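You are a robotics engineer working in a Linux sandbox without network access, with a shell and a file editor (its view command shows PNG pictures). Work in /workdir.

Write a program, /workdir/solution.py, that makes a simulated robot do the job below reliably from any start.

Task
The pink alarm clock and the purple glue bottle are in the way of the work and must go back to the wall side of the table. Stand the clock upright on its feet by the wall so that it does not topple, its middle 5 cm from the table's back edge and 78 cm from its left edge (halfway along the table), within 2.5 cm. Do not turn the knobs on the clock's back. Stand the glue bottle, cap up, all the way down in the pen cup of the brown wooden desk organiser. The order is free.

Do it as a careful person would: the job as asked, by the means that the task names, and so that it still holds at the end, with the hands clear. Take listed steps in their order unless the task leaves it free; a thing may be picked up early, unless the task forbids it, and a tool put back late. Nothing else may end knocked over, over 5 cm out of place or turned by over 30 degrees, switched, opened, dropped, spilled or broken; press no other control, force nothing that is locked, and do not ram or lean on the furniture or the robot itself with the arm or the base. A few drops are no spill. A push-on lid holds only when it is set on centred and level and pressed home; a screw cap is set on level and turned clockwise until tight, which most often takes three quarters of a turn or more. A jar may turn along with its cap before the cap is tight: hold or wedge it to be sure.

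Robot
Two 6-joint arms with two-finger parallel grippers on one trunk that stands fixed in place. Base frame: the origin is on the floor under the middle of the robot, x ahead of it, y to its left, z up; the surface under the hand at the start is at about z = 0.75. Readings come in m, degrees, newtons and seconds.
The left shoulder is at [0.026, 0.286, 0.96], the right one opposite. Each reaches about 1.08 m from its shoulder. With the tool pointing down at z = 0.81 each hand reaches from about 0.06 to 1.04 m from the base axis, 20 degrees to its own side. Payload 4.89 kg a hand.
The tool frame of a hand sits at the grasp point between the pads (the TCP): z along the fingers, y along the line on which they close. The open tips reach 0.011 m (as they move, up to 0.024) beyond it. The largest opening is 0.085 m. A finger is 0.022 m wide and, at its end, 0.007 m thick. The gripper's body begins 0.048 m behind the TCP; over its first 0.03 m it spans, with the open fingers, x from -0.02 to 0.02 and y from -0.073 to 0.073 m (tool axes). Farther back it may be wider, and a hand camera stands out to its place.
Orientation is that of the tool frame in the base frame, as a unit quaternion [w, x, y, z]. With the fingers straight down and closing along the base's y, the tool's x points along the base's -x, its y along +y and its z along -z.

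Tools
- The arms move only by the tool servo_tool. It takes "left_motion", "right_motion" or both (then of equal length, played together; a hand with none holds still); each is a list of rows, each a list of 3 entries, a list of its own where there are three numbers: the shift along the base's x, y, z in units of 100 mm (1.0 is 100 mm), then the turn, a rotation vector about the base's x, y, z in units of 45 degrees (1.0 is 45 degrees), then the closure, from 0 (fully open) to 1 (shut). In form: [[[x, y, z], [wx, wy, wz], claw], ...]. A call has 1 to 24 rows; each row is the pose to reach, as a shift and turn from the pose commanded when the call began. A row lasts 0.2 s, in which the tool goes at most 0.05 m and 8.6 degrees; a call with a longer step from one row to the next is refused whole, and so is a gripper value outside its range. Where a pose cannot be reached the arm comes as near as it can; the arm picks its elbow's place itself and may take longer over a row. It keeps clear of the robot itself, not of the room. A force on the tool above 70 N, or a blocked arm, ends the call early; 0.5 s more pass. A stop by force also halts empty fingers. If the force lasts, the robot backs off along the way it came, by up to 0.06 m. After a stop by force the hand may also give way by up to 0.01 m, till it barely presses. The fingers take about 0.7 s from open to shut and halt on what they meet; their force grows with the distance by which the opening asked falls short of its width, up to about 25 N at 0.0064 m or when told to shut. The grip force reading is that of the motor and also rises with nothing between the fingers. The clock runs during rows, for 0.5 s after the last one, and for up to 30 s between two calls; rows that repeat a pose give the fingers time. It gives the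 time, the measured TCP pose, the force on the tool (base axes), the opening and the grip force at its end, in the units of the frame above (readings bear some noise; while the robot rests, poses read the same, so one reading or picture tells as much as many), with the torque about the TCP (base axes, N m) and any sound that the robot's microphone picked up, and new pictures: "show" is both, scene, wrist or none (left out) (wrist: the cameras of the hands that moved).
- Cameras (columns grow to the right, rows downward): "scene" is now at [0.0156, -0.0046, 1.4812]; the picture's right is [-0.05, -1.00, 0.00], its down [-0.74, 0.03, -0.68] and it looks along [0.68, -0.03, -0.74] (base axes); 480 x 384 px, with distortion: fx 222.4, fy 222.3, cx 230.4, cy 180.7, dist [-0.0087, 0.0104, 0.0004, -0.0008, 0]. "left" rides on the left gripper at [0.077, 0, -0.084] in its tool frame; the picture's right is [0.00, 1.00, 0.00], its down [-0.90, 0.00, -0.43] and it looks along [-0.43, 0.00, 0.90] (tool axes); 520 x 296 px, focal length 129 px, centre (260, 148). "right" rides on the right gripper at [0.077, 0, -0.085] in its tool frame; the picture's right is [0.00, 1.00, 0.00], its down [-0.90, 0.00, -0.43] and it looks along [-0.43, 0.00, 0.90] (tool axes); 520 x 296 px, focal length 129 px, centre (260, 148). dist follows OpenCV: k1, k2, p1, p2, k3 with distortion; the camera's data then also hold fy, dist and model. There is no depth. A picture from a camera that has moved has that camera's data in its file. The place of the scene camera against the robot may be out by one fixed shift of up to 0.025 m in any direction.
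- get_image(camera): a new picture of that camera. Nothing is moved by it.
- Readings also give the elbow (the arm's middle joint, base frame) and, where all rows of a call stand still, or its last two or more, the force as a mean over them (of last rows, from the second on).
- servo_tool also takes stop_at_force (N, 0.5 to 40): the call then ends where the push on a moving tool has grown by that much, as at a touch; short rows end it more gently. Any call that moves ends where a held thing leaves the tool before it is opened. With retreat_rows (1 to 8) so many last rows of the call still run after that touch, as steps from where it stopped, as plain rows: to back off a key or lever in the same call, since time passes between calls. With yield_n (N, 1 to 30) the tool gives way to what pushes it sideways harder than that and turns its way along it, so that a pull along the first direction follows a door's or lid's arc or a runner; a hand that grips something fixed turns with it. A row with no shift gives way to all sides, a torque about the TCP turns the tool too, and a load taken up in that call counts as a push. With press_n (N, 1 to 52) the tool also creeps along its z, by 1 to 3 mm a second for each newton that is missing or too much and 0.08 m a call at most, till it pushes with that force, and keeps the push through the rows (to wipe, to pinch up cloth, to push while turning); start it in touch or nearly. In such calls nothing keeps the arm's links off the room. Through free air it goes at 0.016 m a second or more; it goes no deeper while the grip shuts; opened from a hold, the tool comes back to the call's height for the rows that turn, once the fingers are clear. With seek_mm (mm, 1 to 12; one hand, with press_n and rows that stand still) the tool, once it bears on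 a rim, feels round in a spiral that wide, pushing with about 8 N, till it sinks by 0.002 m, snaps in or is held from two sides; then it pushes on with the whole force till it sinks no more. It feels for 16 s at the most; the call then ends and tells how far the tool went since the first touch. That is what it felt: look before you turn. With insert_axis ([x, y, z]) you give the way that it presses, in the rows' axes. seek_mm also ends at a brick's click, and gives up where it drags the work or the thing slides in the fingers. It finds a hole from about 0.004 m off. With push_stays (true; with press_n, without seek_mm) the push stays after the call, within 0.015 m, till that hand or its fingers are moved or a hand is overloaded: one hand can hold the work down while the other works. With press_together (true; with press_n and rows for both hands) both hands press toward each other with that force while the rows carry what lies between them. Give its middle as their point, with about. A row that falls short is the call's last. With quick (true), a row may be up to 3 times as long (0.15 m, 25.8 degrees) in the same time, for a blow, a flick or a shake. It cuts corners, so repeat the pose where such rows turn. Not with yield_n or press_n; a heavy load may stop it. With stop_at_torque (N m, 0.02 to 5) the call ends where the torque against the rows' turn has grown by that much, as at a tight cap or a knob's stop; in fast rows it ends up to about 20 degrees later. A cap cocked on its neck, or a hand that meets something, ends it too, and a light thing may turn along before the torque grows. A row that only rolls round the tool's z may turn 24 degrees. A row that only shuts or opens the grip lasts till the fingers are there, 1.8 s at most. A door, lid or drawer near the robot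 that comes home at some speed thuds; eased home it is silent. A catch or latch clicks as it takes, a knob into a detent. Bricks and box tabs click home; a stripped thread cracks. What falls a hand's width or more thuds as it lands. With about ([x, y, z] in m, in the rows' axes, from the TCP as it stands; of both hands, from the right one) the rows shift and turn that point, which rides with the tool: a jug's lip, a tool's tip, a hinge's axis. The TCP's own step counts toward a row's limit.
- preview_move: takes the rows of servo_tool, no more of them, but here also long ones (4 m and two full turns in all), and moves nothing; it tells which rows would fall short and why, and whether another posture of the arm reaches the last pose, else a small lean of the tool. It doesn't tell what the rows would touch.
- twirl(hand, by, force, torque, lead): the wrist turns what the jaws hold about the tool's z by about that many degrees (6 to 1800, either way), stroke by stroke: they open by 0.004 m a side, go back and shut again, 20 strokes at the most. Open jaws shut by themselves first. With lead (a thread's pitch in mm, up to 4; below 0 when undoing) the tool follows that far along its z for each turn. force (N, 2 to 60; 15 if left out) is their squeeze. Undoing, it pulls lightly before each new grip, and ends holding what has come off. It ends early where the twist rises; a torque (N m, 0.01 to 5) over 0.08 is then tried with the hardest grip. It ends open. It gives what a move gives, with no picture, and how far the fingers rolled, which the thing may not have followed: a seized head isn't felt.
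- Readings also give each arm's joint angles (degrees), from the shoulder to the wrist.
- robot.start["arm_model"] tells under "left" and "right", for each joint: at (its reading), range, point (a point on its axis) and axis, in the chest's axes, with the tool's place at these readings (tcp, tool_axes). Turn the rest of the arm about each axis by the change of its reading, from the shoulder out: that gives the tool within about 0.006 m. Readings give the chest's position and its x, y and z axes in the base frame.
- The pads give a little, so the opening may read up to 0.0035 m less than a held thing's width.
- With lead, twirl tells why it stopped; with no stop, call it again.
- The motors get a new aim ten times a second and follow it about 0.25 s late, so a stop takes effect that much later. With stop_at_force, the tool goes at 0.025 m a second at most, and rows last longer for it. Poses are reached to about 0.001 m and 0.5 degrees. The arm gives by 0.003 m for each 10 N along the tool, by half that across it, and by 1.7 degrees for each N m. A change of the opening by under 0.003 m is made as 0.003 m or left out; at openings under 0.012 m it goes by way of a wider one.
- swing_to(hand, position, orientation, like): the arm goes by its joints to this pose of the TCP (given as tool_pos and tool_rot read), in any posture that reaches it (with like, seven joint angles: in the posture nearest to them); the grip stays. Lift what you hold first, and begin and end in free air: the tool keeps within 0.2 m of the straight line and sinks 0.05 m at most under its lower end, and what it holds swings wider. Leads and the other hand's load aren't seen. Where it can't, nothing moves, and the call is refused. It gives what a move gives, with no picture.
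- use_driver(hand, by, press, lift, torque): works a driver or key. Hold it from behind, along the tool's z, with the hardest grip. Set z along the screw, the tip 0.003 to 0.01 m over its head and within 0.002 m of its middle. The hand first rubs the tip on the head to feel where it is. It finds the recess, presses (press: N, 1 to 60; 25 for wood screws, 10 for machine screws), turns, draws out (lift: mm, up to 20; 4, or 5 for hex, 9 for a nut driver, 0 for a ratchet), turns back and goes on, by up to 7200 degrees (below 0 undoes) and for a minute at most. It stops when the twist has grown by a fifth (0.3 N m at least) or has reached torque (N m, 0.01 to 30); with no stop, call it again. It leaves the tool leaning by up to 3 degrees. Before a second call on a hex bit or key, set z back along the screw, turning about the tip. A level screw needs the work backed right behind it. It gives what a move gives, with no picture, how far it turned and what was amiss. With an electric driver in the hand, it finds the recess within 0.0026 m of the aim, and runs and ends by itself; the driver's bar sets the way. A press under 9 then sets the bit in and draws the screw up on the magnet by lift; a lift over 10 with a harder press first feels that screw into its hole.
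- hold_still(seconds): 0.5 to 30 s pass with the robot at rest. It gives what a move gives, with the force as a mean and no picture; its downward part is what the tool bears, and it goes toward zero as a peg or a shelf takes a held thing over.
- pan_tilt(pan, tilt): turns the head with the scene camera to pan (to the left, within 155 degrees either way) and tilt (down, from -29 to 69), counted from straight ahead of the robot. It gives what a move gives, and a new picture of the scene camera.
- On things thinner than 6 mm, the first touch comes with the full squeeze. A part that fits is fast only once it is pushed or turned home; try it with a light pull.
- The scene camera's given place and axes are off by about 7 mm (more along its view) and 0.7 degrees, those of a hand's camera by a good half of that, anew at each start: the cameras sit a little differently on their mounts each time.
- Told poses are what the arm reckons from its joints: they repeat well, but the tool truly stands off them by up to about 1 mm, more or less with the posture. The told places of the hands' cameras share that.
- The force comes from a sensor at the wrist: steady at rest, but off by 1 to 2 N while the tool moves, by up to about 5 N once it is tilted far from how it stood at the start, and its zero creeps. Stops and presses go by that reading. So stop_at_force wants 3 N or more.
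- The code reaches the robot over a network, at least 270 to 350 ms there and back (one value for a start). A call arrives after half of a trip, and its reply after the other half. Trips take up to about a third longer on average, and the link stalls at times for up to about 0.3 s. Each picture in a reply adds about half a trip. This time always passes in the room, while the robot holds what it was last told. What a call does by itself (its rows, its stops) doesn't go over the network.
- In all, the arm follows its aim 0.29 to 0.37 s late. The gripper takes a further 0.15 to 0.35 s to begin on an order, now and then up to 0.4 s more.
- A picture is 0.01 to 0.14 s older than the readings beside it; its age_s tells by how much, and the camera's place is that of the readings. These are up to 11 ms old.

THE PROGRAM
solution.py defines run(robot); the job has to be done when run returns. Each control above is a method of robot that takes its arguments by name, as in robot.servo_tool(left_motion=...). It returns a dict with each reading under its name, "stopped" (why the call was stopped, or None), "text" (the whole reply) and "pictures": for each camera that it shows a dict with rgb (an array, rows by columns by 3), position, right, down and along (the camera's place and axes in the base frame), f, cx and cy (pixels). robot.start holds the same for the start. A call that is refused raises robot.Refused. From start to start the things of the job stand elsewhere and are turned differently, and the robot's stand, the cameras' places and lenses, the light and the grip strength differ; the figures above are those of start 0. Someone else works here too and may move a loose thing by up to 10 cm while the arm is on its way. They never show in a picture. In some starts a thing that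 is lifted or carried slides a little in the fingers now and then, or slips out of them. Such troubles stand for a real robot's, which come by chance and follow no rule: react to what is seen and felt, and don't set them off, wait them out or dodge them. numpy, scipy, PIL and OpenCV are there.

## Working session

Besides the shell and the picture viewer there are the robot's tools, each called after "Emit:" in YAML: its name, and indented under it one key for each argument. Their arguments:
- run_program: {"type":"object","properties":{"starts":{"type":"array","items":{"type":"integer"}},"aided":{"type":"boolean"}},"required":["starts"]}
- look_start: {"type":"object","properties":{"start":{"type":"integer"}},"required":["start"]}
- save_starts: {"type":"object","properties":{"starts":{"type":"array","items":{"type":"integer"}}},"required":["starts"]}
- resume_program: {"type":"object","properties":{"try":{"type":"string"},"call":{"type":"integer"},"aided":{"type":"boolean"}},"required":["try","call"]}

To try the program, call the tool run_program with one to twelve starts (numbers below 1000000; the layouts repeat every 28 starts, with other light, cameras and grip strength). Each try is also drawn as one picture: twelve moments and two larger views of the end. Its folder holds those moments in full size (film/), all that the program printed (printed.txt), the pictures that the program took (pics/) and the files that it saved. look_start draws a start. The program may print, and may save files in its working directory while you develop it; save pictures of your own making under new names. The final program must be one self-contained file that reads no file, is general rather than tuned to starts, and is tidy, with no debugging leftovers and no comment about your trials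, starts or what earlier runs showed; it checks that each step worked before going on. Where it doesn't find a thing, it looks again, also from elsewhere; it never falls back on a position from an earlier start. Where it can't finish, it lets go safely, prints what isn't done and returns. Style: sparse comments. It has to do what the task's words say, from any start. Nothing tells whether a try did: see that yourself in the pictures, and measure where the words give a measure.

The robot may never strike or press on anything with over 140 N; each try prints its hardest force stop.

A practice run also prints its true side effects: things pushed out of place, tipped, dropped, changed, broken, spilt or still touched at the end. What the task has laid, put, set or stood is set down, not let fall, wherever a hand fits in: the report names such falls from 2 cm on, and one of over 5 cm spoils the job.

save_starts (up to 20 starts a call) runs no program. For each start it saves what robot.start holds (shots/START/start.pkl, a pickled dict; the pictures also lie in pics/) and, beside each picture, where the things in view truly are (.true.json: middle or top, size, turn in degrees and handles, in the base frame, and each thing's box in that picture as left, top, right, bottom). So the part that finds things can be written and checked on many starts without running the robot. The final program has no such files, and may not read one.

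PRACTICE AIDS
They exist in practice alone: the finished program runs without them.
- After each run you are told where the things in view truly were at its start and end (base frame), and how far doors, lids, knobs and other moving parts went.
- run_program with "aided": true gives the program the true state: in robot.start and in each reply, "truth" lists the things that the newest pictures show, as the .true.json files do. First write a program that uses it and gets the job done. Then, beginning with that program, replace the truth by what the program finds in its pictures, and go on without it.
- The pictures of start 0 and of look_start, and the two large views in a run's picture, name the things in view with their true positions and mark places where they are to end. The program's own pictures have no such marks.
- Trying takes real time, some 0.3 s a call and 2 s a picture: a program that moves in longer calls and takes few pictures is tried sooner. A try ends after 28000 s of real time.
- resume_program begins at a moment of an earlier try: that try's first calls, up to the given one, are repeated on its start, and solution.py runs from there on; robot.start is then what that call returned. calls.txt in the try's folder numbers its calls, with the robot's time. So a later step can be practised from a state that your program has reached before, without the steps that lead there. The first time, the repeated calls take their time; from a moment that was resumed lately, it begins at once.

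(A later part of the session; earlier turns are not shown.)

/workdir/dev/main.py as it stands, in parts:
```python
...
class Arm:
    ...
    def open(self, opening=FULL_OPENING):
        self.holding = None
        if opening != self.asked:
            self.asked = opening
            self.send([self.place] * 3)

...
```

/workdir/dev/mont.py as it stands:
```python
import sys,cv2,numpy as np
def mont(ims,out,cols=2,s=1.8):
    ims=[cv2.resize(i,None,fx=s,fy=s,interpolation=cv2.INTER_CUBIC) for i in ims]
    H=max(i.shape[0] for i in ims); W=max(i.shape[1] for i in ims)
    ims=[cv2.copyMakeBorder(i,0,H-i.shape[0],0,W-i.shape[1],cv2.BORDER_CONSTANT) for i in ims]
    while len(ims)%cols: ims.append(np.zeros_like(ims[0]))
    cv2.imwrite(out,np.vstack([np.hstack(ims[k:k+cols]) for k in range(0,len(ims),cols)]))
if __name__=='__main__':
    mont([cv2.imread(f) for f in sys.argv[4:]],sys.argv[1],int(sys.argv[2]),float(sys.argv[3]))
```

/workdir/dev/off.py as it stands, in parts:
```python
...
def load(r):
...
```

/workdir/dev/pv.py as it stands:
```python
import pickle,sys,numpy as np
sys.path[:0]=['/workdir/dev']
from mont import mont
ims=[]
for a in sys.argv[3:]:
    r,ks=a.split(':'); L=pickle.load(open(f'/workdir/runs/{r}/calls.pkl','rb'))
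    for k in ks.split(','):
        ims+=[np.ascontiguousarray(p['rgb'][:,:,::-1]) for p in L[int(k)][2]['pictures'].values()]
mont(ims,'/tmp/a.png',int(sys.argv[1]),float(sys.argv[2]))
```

```bash
cd /workdir; grep -v -e preview -e "organiser" -e seated runs/046_start18/notes.txt | cut -c1-160 | sed -n 14,150p
```

```text
12 servo right 21.2 [0.82, -0.1707, 0.9991] [0.0, -0.1, 0.3] 0.0851  
13 get_image {'camera': 'right'} 
   fit the glue bottle [ 0.9681 -0.129   0.8218] yaw -27.0 tilt 0.1 q 0.03 moved [-0.1 -0.2  0. ] [-0.1 -0.   0. ]
14 servo right 24.7 [0.6497, -0.3003, 1.3004] [0.2, 0.7, 0.4] 0.0851  
15 pan_tilt {'pan': 0, 'tilt': 47} 
   search the glue bottle [0.2991 0.0253 0.818 ] yaw -0.0 tilt 0.0
17 servo right 30.9 [0.299, 0.0258, 1.0002] [0.3, 0.2, 0.3] 0.0851  
18 get_image {'camera': 'right'} 
   search the glue bottle [0.2846 0.0184 0.818 ] yaw -0.0 tilt 0.0
   plan right [0.2814 0.0303 0.848 ] yaw -75.0 tilt 135.0
20 servo right 35.4 [0.2755, 0.054, 0.9978] [1.9, -0.7, 0.0] 0.0851  
21 get_image {'camera': 'right'} 
   search the glue bottle [0.2831 0.018  0.818 ] yaw -0.6 tilt 0.0
22 servo right 37.9 [0.2755, 0.0538, 0.9977] [1.8, -0.8, 0.1] 0.0553  
23 servo right 39.5 [0.2738, 0.0541, 0.9082] [1.5, -0.7, 0.3] 0.0553  
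24 get_image {'camera': 'right'} 
   fit the glue bottle [0.283  0.0181 0.8178] yaw -0.3 tilt 0.1 q 1.00 moved [-0.1  0.  -0.2] [0.1 0.  0.2]
   fit the glue bottle [0.2828 0.0185 0.8178] yaw -0.2 tilt 0.1 q 0.99 moved [-0.1  0.4  0. ] [ 0.  -0.   0.1]
   cover the glue bottle confirm 1.00
25 servo right 41.1 [0.2738, 0.054, 0.908] [1.3, -0.7, 0.0] 0.0553  
26 servo right 44.9 [0.2797, 0.0297, 0.8469] [1.5, -0.4, 0.2] 0.0553  
27 get_image {'camera': 'right'} 
   fit the glue bottle [0.2827 0.0188 0.8177] yaw -2.2 tilt 0.1 q 0.90 moved [-0.3  0.8 -0.1] [-0.  -0.  -1.8]
   cover the glue bottle confirm 0.91
28 servo right 47.5 [0.2796, 0.0297, 0.8471] [1.7, -0.5, 0.2] 0.0304  
29 servo right 50.0 [0.2794, 0.0293, 1.0219] [1.8, -1.0, -0.8] 0.0 stopped in row 7 (right hand): the held thing left the tool; the comma ['heard: thud']
PRINT standing the glue bottle in the pen cup: it slipped out of the fingers
30 servo right 51.9 [0.2795, 0.0293, 1.0218] [1.7, -0.9, -0.7] 0.008  
31 servo right 54.1 [0.2667, 0.0771, 1.0712] [1.8, -1.0, -0.3] 0.008  
32 servo right 56.4 [0.2668, 0.0771, 1.0712] [1.7, -1.0, -0.3] 0.0847  
33 servo right 60.4 [0.6501, -0.2999, 1.3005] [-0.1, 0.8, 0.8] 0.0847  
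34 pan_tilt {'pan': 0, 'tilt': 47} 
36 servo right 65.4 [0.8204, -0.1709, 0.9999] [-0.4, 0.3, 0.1] 0.0847  
37 get_image {'camera': 'right'} 
   fit the glue bottle [ 0.9686 -0.1291  0.8234] yaw -27.3 tilt 0.2 q 0.03 moved [-0.  -0.3  1.6] [-0.2 -0.   0. ]
38 servo right 69.0 [0.65, -0.3, 1.2999] [-0.3, 0.5, 0.6] 0.0847  
39 pan_tilt {'pan': 0, 'tilt': 47} 
   search the glue bottle [0.2219 0.026  0.7642] yaw 175.2 tilt 87.5
41 servo right 75.5 [0.2214, 0.026, 1.0005] [0.1, -0.3, 0.0] 0.0847  
42 get_image {'camera': 'right'} 
   search the glue bottle [0.2012 0.0191 0.778 ] yaw 175.1 tilt 86.0
43 servo right 80.3 [0.6506, -0.3002, 1.2995] [-0.2, 0.2, 0.3] 0.0847  
   plan right [0.2069 0.0186 0.7886] yaw 175.1 tilt 176.0
97 servo right 102.4 [0.2428, -0.0063, 0.9755] [0.1, 0.1, 0.5] 0.0847  
98 servo right 103.7 [0.2094, 0.0188, 0.9485] [-0.1, -0.1, 0.0] 0.0847  
99 get_image {'camera': 'right'} 
   search the glue bottle [0.2064 0.0214 0.7937] yaw 173.8 tilt 81.8
100 servo right 106.3 [0.2094, 0.0188, 0.9486] [0.0, -0.2, -0.1] 0.0547  
101 servo right 107.8 [0.2185, 0.0207, 0.8732] [0.4, -0.2, 0.5] 0.0547  
102 get_image {'camera': 'right'} 
   fit the glue bottle [0.2057 0.0206 0.7886] yaw 176.1 tilt 71.5 q 0.76 moved [-0.7 -0.8 -5. ] [-3.5 10.8  1.8]
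   fit the glue bottle [0.2048 0.0203 0.785 ] yaw 177.1 tilt 67.5 q 0.82 moved [-0.9 -0.2 -3.7] [-0.1  4.   0.7]
   cover the glue bottle confirm 1.00
103 servo right 109.7 [0.225, 0.0233, 0.8655] [0.2, -0.5, 0.4] 0.0547  
104 servo right 113.5 [0.2144, 0.0204, 0.798] [0.4, -0.4, 0.3] 0.0547  
105 get_image {'camera': 'right'} 
   fit the glue bottle [0.2016 0.0187 0.7843] yaw 178.1 tilt 69.9 q 0.94 moved [-4.1 -1.8 -4.4] [-1.3  1.7  1.8]
   cover the glue bottle confirm 1.00
PRINT standing the glue bottle in the pen cup: the glue bottle has been moved
106 servo right 115.9 [0.2145, 0.0203, 0.7977] [0.4, -0.3, 0.4] 0.0629  
107 servo right 118.0 [0.2364, 0.0236, 0.864] [0.3, 0.0, -0.1] 0.0629  
108 servo right 120.0 [0.2364, 0.0237, 0.8639] [0.3, -0.1, -0.1] 0.0847  
109 servo right 121.7 [0.2363, 0.0233, 0.9998] [0.5, 0.3, -0.1] 0.0847  
110 servo right 127.5 [0.6186, -0.2742, 1.2773] [-1.0, 0.5, 0.7] 0.0847  
111 servo right 128.9 [0.6498, -0.3003, 1.2995] [-0.1, 0.6, 0.2] 0.0847  
112 pan_tilt {'pan': 0, 'tilt': 47} 
114 servo right 133.9 [0.8204, -0.1702, 1.0007] [-0.5, -0.2, 0.6] 0.0847  
115 get_image {'camera': 'right'} 
   fit the glue bottle [ 0.9673 -0.1292  0.8219] yaw -27.1 tilt 0.2 q 0.05 moved [-0.  -0.5  0. ] [-0.2 -0.   0. ]
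116 servo right 137.4 [0.6502, -0.3007, 1.2993] [0.5, 0.6, 0.3] 0.0847  
117 pan_tilt {'pan': 0, 'tilt': 47} 
   search the glue bottle [0.2223 0.0261 0.764 ] yaw 175.9 tilt 87.3
119 servo right 143.7 [0.2215, 0.0261, 0.9996] [0.1, 0.4, -0.1] 0.0847  
120 get_image {'camera': 'right'} 
   search the glue bottle [0.206  0.0178 0.7654] yaw 176.2 tilt 87.5
121 servo right 148.5 [0.6502, -0.2997, 1.3006] [-0.3, 0.4, 0.4] 0.0847  
   plan right [0.2115 0.0175 0.7765] yaw 176.2 tilt 177.4
175 servo right 170.6 [0.2469, -0.0074, 0.9637] [0.1, -0.3, 0.3] 0.0847  
176 servo right 172.0 [0.2127, 0.0184, 0.9374] [-0.1, -0.4, 0.6] 0.0847  
177 get_image {'camera': 'right'} 
   search the glue bottle [0.2068 0.0214 0.7947] yaw 174.3 tilt 81.7
178 servo right 174.0 [0.2126, 0.0177, 0.9996] [0.0, 0.0, 0.1] 0.0847  
179 servo right 179.7 [0.6169, -0.2752, 1.2775] [-0.5, 0.5, 0.7] 0.0847  
180 servo right 181.1 [0.6493, -0.3002, 1.3] [-0.6, 0.3, 0.4] 0.0847  
   plan right [0.1808 0.0241 0.812 ] yaw 174.3 tilt 153.3
185 servo right 188.0 [0.2192, -0.0102, 1.0043] [-0.2, -0.4, 0.2] 0.0847  
186 servo right 189.6 [0.1653, 0.0263, 0.969] [-0.1, 0.1, 0.3] 0.0847  
187 get_image {'camera': 'right'} 
   search the glue bottle [0.2009 0.0206 0.7887] yaw 175.0 tilt 87.5
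188 servo right 192.4 [0.1655, 0.0253, 0.9687] [-0.2, -0.1, -0.1] 0.0547  
189 servo right 194.2 [0.1545, 0.0246, 0.8675] [-0.5, 0.0, 0.4] 0.0547  
190 get_image {'camera': 'right'} 
   fit the glue bottle [0.2035 0.02   0.7817] yaw 175.0 tilt 78.8 q 0.83 moved [ 2.7 -0.6 -7. ] [3.4 8.4 0.3]
   fit the glue bottle [0.204  0.02   0.7821] yaw 175.2 tilt 77.0 q 0.84 moved [ 0.5 -0.1  0.4] [-1.   1.9  0.3]
   cover the glue bottle confirm 1.00
191 servo right 195.9 [0.1569, 0.0222, 0.8636] [-0.6, 0.3, 0.4] 0.0547  
192 servo right 199.4 [0.1738, 0.0219, 0.8096] [0.0, 0.3, 0.7] 0.0547  
PRINT standing the glue bottle in the pen cup: something is in the way of the fingers
193 servo right 201.4 [0.1737, 0.0218, 0.8096] [0.0, 0.1, 0.8] 0.0629  
194 servo right 203.5 [0.1349, 0.0216, 0.8676] [-0.3, 0.1, 0.1] 0.0629  
195 servo right 205.7 [0.1349, 0.0217, 0.8677] [-0.3, 0.1, -0.1] 0.0847  
196 servo right 207.4 [0.1348, 0.0215, 1.0] [0.0, 0.2, -0.1] 0.0847  
197 servo right 213.2 [0.5759, -0.2532, 1.2574] [-0.5, 0.6, 0.7] 0.0847  
198 servo right 214.9 [0.6503, -0.3009, 1.2999] [-0.7, 0.5, 1.0] 0.0847  
199 pan_tilt {'pan': 0, 'tilt': 47} 
201 servo right 220.0 [0.82, -0.1701, 0.9994] [-0.2, 0.1, 0.3] 0.0847  
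202 get_image {'camera': 'right'} 
   fit the glue bottle [ 0.9681 -0.1291  0.8218] yaw -27.0 tilt 0.1 q 0.03 moved [-0.1 -0.3  0. ] [-0.2 -0.   0. ]
203 servo right 223.5 [0.6497, -0.3005, 1.2993] [0.0, 0.7, 0.7] 0.0847  
204 pan_tilt {'pan': 0, 'tilt': 47} 
   search the glue bottle [0.2223 0.0258 0.7639] yaw 176.0 tilt 87.1
206 servo right 230.0 [0.2222, 0.0256, 1.0006] [0.3, -0.1, 0.4] 0.0847  
207 get_image {'camera': 'right'} 
   search the glue bottle [0.2029 0.019  0.7761] yaw 175.7 tilt 84.4
208 servo right 235.0 [0.6511, -0.2998, 1.3001] [-0.4, 0.6, 0.4] 0.0847  
   plan left [0.2211 0.0177 0.7814] yaw -4.3 tilt 139.4
275 servo left 259.8 [0.2424, 0.0154, 0.9332] [-0.4, -1.5, -2.6] 0.0851  
276 get_image {'camera': 'left'} 
   search the glue bottle [0.2053 0.0181 0.7655] yaw 177.3 tilt 86.9
277 servo left 262.9 [0.2433, 0.0154, 0.9329] [0.0, -1.6, -2.6] 0.0553  
278 servo left 264.6 [0.2454, 0.0163, 0.8404] [-0.1, -1.4, -3.0] 0.0553  
279 get_image {'camera': 'left'} 
   fit the glue bottle [0.2057 0.0185 0.7732] yaw 176.5 tilt 78.1 q 0.74 moved [0.4 0.3 7.7] [-0.1  8.8 -0.8]
   fit the glue bottle [0.2064 0.0184 0.7768] yaw 177.4 tilt 74.4 q 0.77 moved [ 0.7 -0.   3.6] [-3.2  3.9  0.7]
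   cover the glue bottle confirm 1.00
280 servo left 266.6 [0.2493, 0.0154, 0.8357] [-0.9, -1.8, -3.0] 0.0553  
281 servo left 270.1 [0.2242, 0.0182, 0.7768] [-0.7, -2.1, -3.2] 0.0553  
282 get_image {'camera': 'left'} 
   fit the glue bottle [0.2014 0.019  0.7844] yaw 176.1 tilt 67.4 q 0.80 moved [-4.3  0.6 11.1] [ 0.2 10.7 -0.5]
   cover the glue bottle confirm 0.98
PRINT standing the glue bottle in the pen cup: the glue bottle has been moved
283 servo left 272.6 [0.2245, 0.018, 0.7768] [-0.5, -2.0, -3.0] 0.0633  
284 servo left 274.7 [0.2761, 0.0148, 0.8245] [-0.7, -2.1, -3.3] 0.0633  
285 servo left 276.9 [0.276, 0.0148, 0.8245] [-0.8, -2.1, -3.5] 0.0851  
286 servo left 278.8 [0.2759, 0.0148, 1.0001] [-0.6, -1.9, -3.5] 0.0851  
287 servo left 282.5 [0.6497, 0.3003, 1.2999] [-0.4, 1.0, 0.5] 0.0851  
288 pan_tilt {'pan': 0, 'tilt': 47} 
```

```bash
cd /workdir; grep -v -e preview -e "organiser" -e seated runs/046_start18/notes.txt | cut -c1-160 | sed -n 150,300p | grep -v "yaw -27"; python3 dev/pv.py 3 1.3 046_start18:39,42,99,102,105,282
```

```text
288 pan_tilt {'pan': 0, 'tilt': 47} 
290 servo right 287.6 [0.8194, -0.1709, 1.0003] [-0.9, 0.0, 0.5] 0.0847  
291 get_image {'camera': 'right'} 
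292 servo right 291.1 [0.6499, -0.2998, 1.2994] [-0.1, 0.6, 0.1] 0.0847  
293 pan_tilt {'pan': 0, 'tilt': 47} 
   search the glue bottle [0.2221 0.0265 0.7641] yaw 175.7 tilt 87.5
295 servo right 297.6 [0.2216, 0.0262, 1.0003] [-0.8, -0.2, 0.3] 0.0847  
296 get_image {'camera': 'right'} 
   search the glue bottle [0.2057 0.0185 0.7659] yaw 176.7 tilt 87.6
297 servo right 302.5 [0.6506, -0.3003, 1.3003] [-0.3, 0.4, 0.6] 0.0847  
   plan right [0.2236 0.0175 0.778 ] yaw 176.7 tilt 142.6
352 servo right 325.1 [0.276, -0.0073, 0.9588] [0.7, -0.4, 1.5] 0.0847  
353 servo right 326.4 [0.2447, 0.0162, 0.9313] [1.1, -0.5, 0.8] 0.0847  
354 get_image {'camera': 'right'} 
   search the glue bottle [0.1999 0.0199 0.769 ] yaw 176.4 tilt 87.3
355 servo right 329.3 [0.2443, 0.0161, 0.9308] [1.0, -0.7, 1.1] 0.0547  
356 servo right 331.0 [0.2395, 0.0171, 0.8407] [0.9, -0.5, 1.6] 0.0547  
357 get_image {'camera': 'right'} 
   fit the glue bottle [0.2011 0.0196 0.7782] yaw 176.2 tilt 77.4 q 0.82 moved [ 1.2 -0.3  9.2] [ 1.7  9.8 -0.1]
   fit the glue bottle [0.2011 0.0195 0.7785] yaw 176.2 tilt 76.8 q 0.83 moved [ 0.  -0.1  0.3] [-0.2  0.6  0. ]
   cover the glue bottle confirm 1.00
358 servo right 332.9 [0.2456, 0.0168, 0.84] [1.4, -0.6, 1.6] 0.0547  
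359 servo right 336.5 [0.2198, 0.0183, 0.7809] [1.5, -1.0, 1.9] 0.0547  
360 get_image {'camera': 'right'} 
   fit the glue bottle [0.2042 0.0192 0.7856] yaw 175.1 tilt 70.1 q 0.88 moved [ 3.1 -0.4  7.4] [ 0.5  7.3 -0.9]
   cover the glue bottle confirm 1.00
PRINT standing the glue bottle in the pen cup: the glue bottle has been moved
361 servo right 338.9 [0.2198, 0.0183, 0.781] [1.5, -1.1, 1.9] 0.0629  
362 servo right 341.1 [0.2716, 0.0139, 0.8281] [1.3, -0.6, 1.5] 0.0629  
363 servo right 343.0 [0.2716, 0.0139, 0.828] [0.9, -0.7, 1.3] 0.0847  
364 servo right 345.0 [0.2711, 0.0134, 0.9997] [1.1, -1.0, 1.3] 0.0847  
365 servo right 350.7 [0.6215, -0.2758, 1.277] [-0.7, 0.7, 1.0] 0.0847  
366 servo right 352.1 [0.6498, -0.3003, 1.3004] [-0.3, 0.1, 1.2] 0.0847  
367 pan_tilt {'pan': 0, 'tilt': 47} 
369 servo right 357.1 [0.8202, -0.1702, 0.9997] [-0.3, 0.4, 0.4] 0.0847  
370 get_image {'camera': 'right'} 
371 servo right 360.6 [0.6502, -0.3003, 1.3] [-0.4, 0.2, 0.5] 0.0847  
372 pan_tilt {'pan': 0, 'tilt': 47} 
   search the glue bottle [0.2219 0.0262 0.7642] yaw 176.3 tilt 87.5
374 servo right 367.0 [0.221, 0.0262, 1.0001] [-0.1, -0.3, 0.1] 0.0847  
375 get_image {'camera': 'right'} 
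   search the glue bottle [0.2022 0.0196 0.7765] yaw 176.0 tilt 85.5
376 servo right 371.9 [0.6513, -0.3, 1.3006] [-0.3, 0.2, 0.7] 0.0847  
   plan left [0.208  0.0193 0.787 ] yaw -4.0 tilt 175.5
437 servo left 394.8 [0.2102, 0.0186, 0.9466] [0.6, -0.3, -0.2] 0.0851  
438 get_image {'camera': 'left'} 
   search the glue bottle [0.202  0.0195 0.7876] yaw 176.1 tilt 75.5
439 servo left 397.7 [0.2104, 0.0186, 0.9468] [0.4, -0.3, -0.3] 0.0553  
440 servo left 399.2 [0.2189, 0.0184, 0.8656] [0.1, -1.4, -1.2] 0.0553  
441 get_image {'camera': 'left'} 
   fit the glue bottle [0.2039 0.0196 0.7887] yaw 176.1 tilt 70.6 q 0.84 moved [1.9 0.  1.1] [-0.6  5.  -0.1]
   fit the glue bottle [0.2037 0.0195 0.7882] yaw 175.3 tilt 70.8 q 0.81 moved [-0.2 -0.1 -0.5] [ 1.8 -0.3 -0.8]
   cover the glue bottle confirm 1.00
442 servo left 400.9 [0.2233, 0.0186, 0.8658] [0.2, -0.9, -1.1] 0.0553  
443 servo left 404.7 [0.2126, 0.0193, 0.7975] [0.3, -1.0, -0.7] 0.0553  
444 get_image {'camera': 'left'} 
   fit the glue bottle [0.2044 0.0194 0.7877] yaw 176.0 tilt 70.8 q 0.76 moved [ 0.5 -0.2 -1. ] [ 2.6 -0.3 -0.1]
   cover the glue bottle confirm 1.00
445 servo left 407.3 [0.2127, 0.0193, 0.7978] [0.1, -0.9, -0.5] 0.03  
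446 servo left 409.0 [0.2123, 0.0197, 0.8557] [-0.3, -1.2, -2.2] 0.03  
447 servo left 414.7 [0.2405, 0.1247, 0.8562] [0.4, -0.5, -1.0] 0.03  
448 servo left 417.3 [0.3085, 0.1499, 0.9307] [0.2, -0.4, -1.0] 0.03  
449 servo left 419.0 [0.3776, 0.1496, 0.826] [0.2, -0.3, -0.6] 0.03  
450 servo left 421.6 [0.3782, 0.15, 0.7909] [0.2, -0.1, -0.7] 0.03  
451 servo left 423.8 [0.3781, 0.1498, 0.7788] [0.4, -0.2, -0.8] 0.03 stopped in row 7 (left hand): the force on the tool changed by as much 
   lower gap 0.0028
452 servo left 425.7 [0.3782, 0.1498, 0.7789] [0.2, 0.0, -0.5] 0.0388  
453 servo left 427.9 [0.3778, 0.1501, 0.8495] [0.0, -0.4, -0.3] 0.0388  
454 servo left 430.4 [0.3777, 0.1501, 0.8494] [-0.4, -0.2, 0.0] 0.0851  
455 servo left 432.2 [0.3775, 0.1503, 0.9994] [0.5, -0.6, -0.7] 0.0851  
456 servo left 437.9 [0.6203, 0.283, 1.2676] [-0.4, 0.4, -0.4] 0.0851  
457 servo left 439.5 [0.6493, 0.3004, 1.2997] [0.1, 0.9, 0.3] 0.0851  
458 pan_tilt {'pan': 0, 'tilt': 47} 
   search the glue bottle [0.3827 0.1545 0.7954] yaw 1.5 tilt 92.0
460 servo left 445.1 [0.3825, 0.1546, 0.9991] [0.3, -0.4, -0.1] 0.0851  
461 get_image {'camera': 'left'} 
   search the glue bottle [0.3812 0.151  0.768 ] yaw -0.3 tilt 93.2
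463 servo left 449.3 [0.6507, 0.2997, 1.3004] [-0.2, 0.8, 0.3] 0.0851  
   plan right [0.4118 0.1509 0.7787] yaw -0.3 tilt 131.8
465 servo right 454.0 [0.4369, 0.1512, 0.9259] [1.2, -0.8, 1.5] 0.0847  
466 get_image {'camera': 'right'} 
   search the glue bottle [0.3815 0.1507 0.7685] yaw 0.2 tilt 89.6
467 servo right 456.9 [0.4372, 0.1509, 0.9261] [1.1, -0.9, 1.4] 0.0547  
468 servo right 458.5 [0.4363, 0.151, 0.841] [1.3, -1.1, 0.9] 0.0547  
469 get_image {'camera': 'right'} 
   fit the glue bottle [0.3813 0.1505 0.7705] yaw 0.2 tilt 86.4 q 1.00 moved [-0.3 -0.2  2.1] [-0.2 -3.1  0. ]
   fit the glue bottle [0.3811 0.1504 0.771 ] yaw 0.2 tilt 85.5 q 1.00 moved [-0.2 -0.1  0.5] [ 1.2 -0.9  0.1]
   cover the glue bottle confirm 1.00
470 servo right 460.2 [0.4328, 0.151, 0.8462] [1.3, -0.7, 1.1] 0.0547  
471 servo right 464.0 [0.4104, 0.1504, 0.7844] [0.8, -0.6, 1.7] 0.0547  
472 get_image {'camera': 'right'} 
   fit the glue bottle [0.3789 0.1506 0.7678] yaw 0.3 tilt 87.2 q 0.96 moved [-2.3  0.1 -2.7] [2.  0.8 0.1]
   cover the glue bottle confirm 1.00
473 servo right 466.6 [0.4104, 0.1503, 0.7845] [0.9, -0.5, 1.5] 0.03  
474 servo right 468.8 [0.4107, 0.1511, 0.9321] [0.5, -0.6, 0.4] 0.03  
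475 servo right 474.6 [0.7625, -0.0817, 0.9318] [0.1, -0.2, -0.3] 0.03  
476 servo right 476.5 [0.8872, -0.1231, 1.0063] [0.1, -0.2, -0.4] 0.03  
477 get_image {'camera': 'right'} 
   cover the glue bottle see_held 1.00
   see_held the glue bottle [ 0.9033 -0.131   0.9718] yaw -25.1 tilt 0.3 held [11.7  0.1 37. ]
478 servo right 479.3 [0.9515, -0.1196, 1.0024] [-0.2, -0.5, -0.4] 0.03  
479 get_image {'camera': 'right'} 
   cover the glue bottle see_held 1.00
   see_held the glue bottle [ 0.9664 -0.1279  0.9677] yaw -25.0 tilt 2.3 held [12.6  0.2 36.6]
480 servo right 485.8 [0.9519, -0.1192, 0.887] [0.5, -0.4, 0.0] 0.03  
481 servo right 487.6 [0.9511, -0.1191, 0.8681] [0.4, -0.6, -0.1] 0.03  
482 servo right 489.5 [0.9511, -0.1191, 0.868] [0.4, -0.6, 0.6] 0.038  
483 servo right 491.7 [0.9068, -0.0922, 0.9149] [0.5, -0.7, 0.1] 0.038  
484 servo right 493.9 [0.9069, -0.0923, 0.915] [0.5, -0.4, 0.0] 0.0851  
485 get_image {'camera': 'right'} 
486 servo right 495.9 [0.9073, -0.0922, 1.0004] [0.5, -0.4, 0.0] 0.0851  
487 servo right 499.2 [0.6492, -0.3001, 1.3003] [-0.6, 0.4, 0.7] 0.0851  
489 servo left 503.3 [0.6994, 0.7497, 1.0303] [0.4, 0.0, 0.1] 0.0851  
490 get_image {'camera': 'left'} 
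   edge 1 0.9004110828752996
492 servo left 508.5 [0.8504, 0.1201, 0.999] [-0.1, 0.8, 0.4] 0.0851  
493 get_image {'camera': 'left'} 
   edge 0 0.9965582816752938
   clock_goal [0.94655828 0.12041108 0.811     ]
494 servo left 512.2 [0.6498, 0.3004, 1.3009] [0.3, 1.5, 0.3] 0.0851  
495 pan_tilt {'pan': 0, 'tilt': 47} 
   search the alarm clock [ 0.4755 -0.0823  0.811 ] yaw 10.0 tilt 0.0
497 servo right 517.7 [0.4754, -0.0816, 0.9992] [-0.4, -0.3, 0.4] 0.0851  
498 get_image {'camera': 'right'} 
   search the alarm clock [ 0.4594 -0.0902  0.8109] yaw -1.8 tilt 0.0
499 servo right 521.7 [0.6508, -0.3005, 1.3012] [-0.9, -0.1, 0.7] 0.0851  
   plan left [ 0.4624 -0.0903  0.8299] yaw -1.8 tilt 130.0
501 servo left 525.8 [0.4355, -0.09, 0.9772] [0.3, 1.3, 0.1] 0.0851  
502 get_image {'camera': 'left'} 
   search the alarm clock [ 0.4577 -0.0908  0.8106] yaw 0.6 tilt 0.1
503 servo left 528.5 [0.4337, -0.0905, 0.8872] [0.2, 1.1, 0.5] 0.0851  
504 get_image {'camera': 'left'} 
   fit the alarm clock [ 0.4574 -0.0909  0.8114] yaw 0.1 tilt 1.3 q 0.77 moved [-0.3 -0.1  0.8] [-0.5 -1.1 -0.5]
   fit the alarm clock [ 0.4582 -0.0909  0.8113] yaw 0.1 tilt 1.3 q 0.81 moved [ 0.7 -0.1 -0.2] [-0.  0. -0.]
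   cover the alarm clock confirm 0.99
505 servo left 530.2 [0.4336, -0.0903, 0.8871] [0.5, 1.0, 0.7] 0.0851  
506 servo left 533.8 [0.4595, -0.091, 0.8313] [0.3, 1.1, 0.4] 0.0851  
507 get_image {'camera': 'left'} 
   fit the alarm clock [ 0.4575 -0.0909  0.8108] yaw 1.0 tilt 1.3 q 0.73 moved [ 0.   0.  -0.6] [ 0.  -0.   0.9]
   cover the alarm clock confirm 0.92
508 servo left 536.0 [0.4592, -0.091, 0.8315] [-0.2, 0.8, 0.6] 0.0825  
509 servo left 538.0 [0.4608, -0.0905, 0.9096] [0.0, 1.1, 0.1] 0.0785 stopped in row 4 (left hand): the held thing left the tool; the comman 
PRINT standing the alarm clock by the wall: it slipped out of the fingers
510 servo left 540.0 [0.4608, -0.0905, 0.9095] [0.3, 1.5, -0.1] 0.0851  
511 servo left 542.1 [0.4058, -0.0906, 0.9531] [0.6, 1.2, 0.0] 0.0851  
512 servo left 543.5 [0.4058, -0.0908, 0.9997] [0.2, 1.4, 0.1] 0.0851  
513 servo left 547.2 [0.6504, 0.3008, 1.3005] [0.1, 0.9, 0.3] 0.0851  
514 pan_tilt {'pan': 0, 'tilt': 47} 
```

View /tmp/a.png

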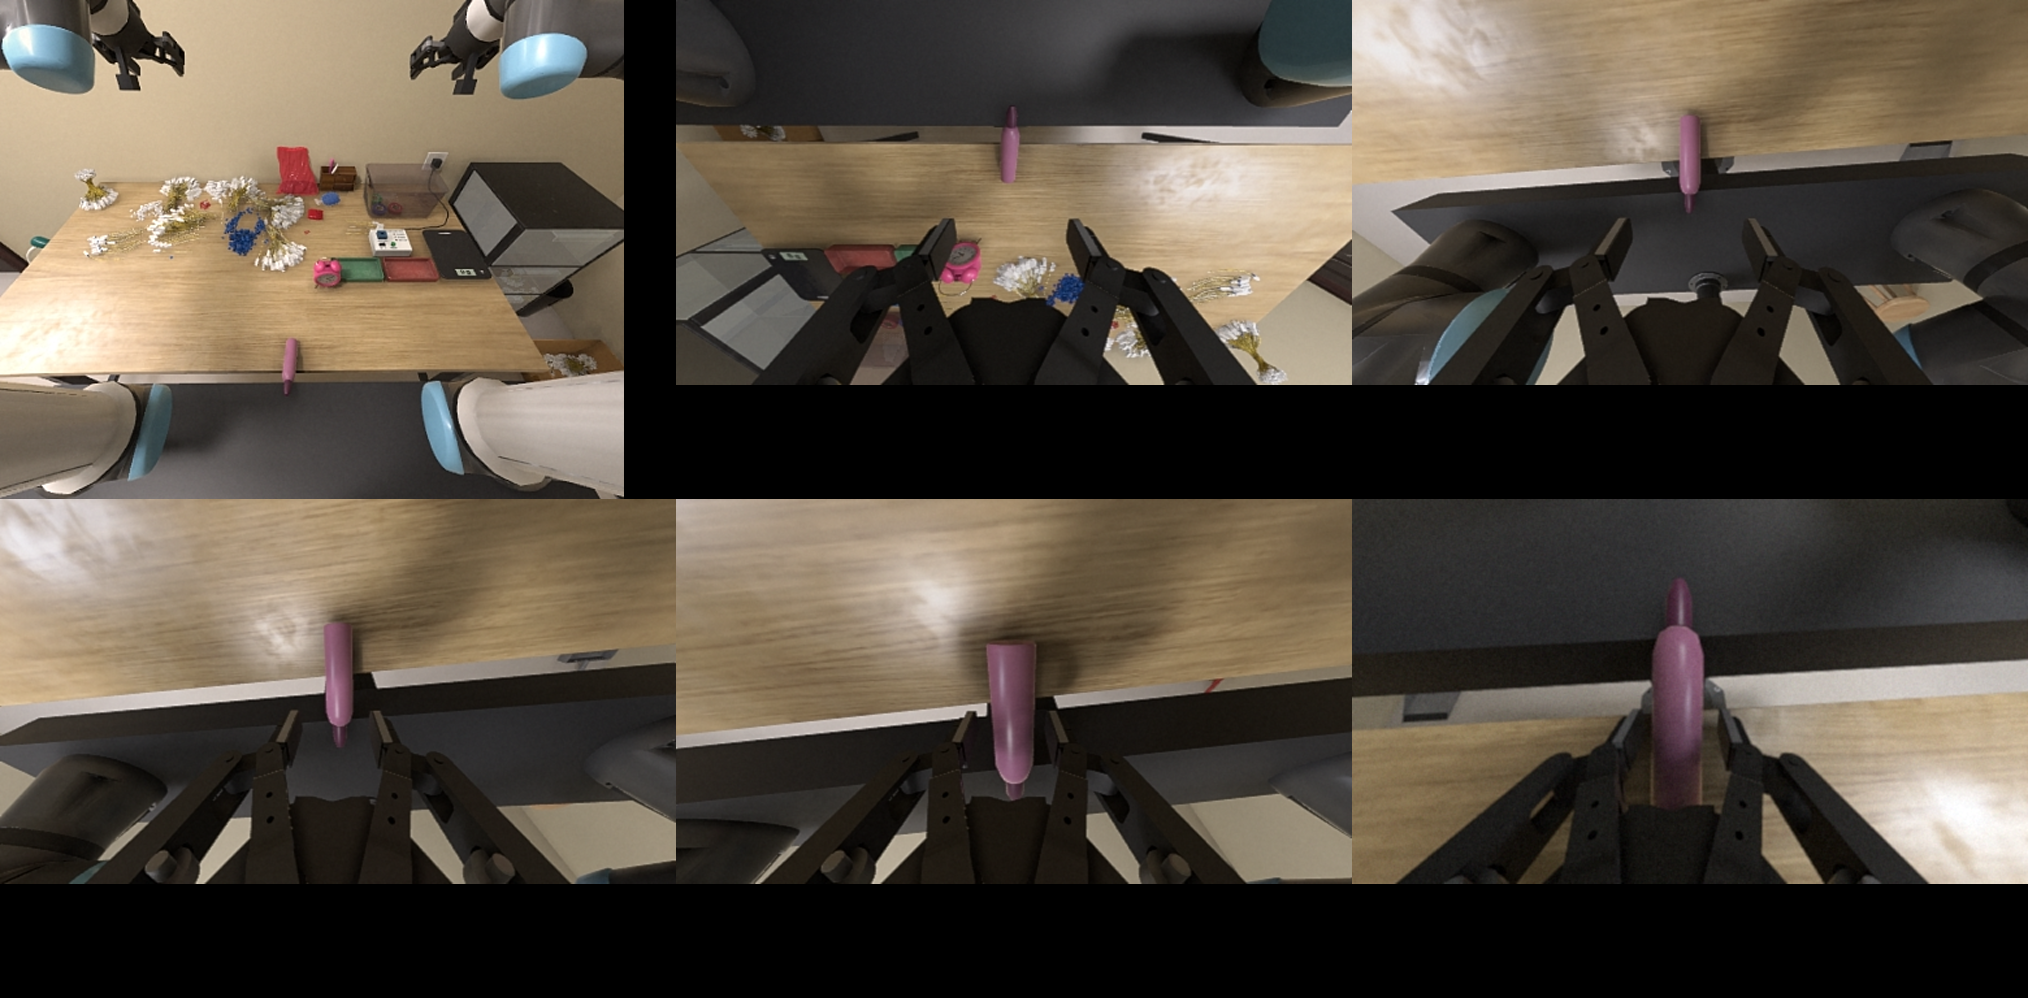

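```bash
cd /workdir; cat > /tmp/z.py <<'E'
import pickle,numpy as np,cv2
L=pickle.load(open('/workdir/runs/046_start18/calls.pkl','rb'))
ims=[]
for k in (5,372,458,495,514):
    p=L[k][2]['pictures']['scene']['rgb'][:,:,::-1]
    ims.append(cv2.resize(p[130:260,130:290],None,fx=4,fy=4,interpolation=cv2.INTER_CUBIC))
ims.append(np.zeros_like(ims[0]))
cv2.imwrite('/tmp/b.png',np.vstack([np.hstack(ims[:3]),np.hstack(ims[3:])]))
E
python3 /tmp/z.py; python3 dev/pv.py 2 1.8 046_start18:461,466,469,472
```

```text
(no output)
```

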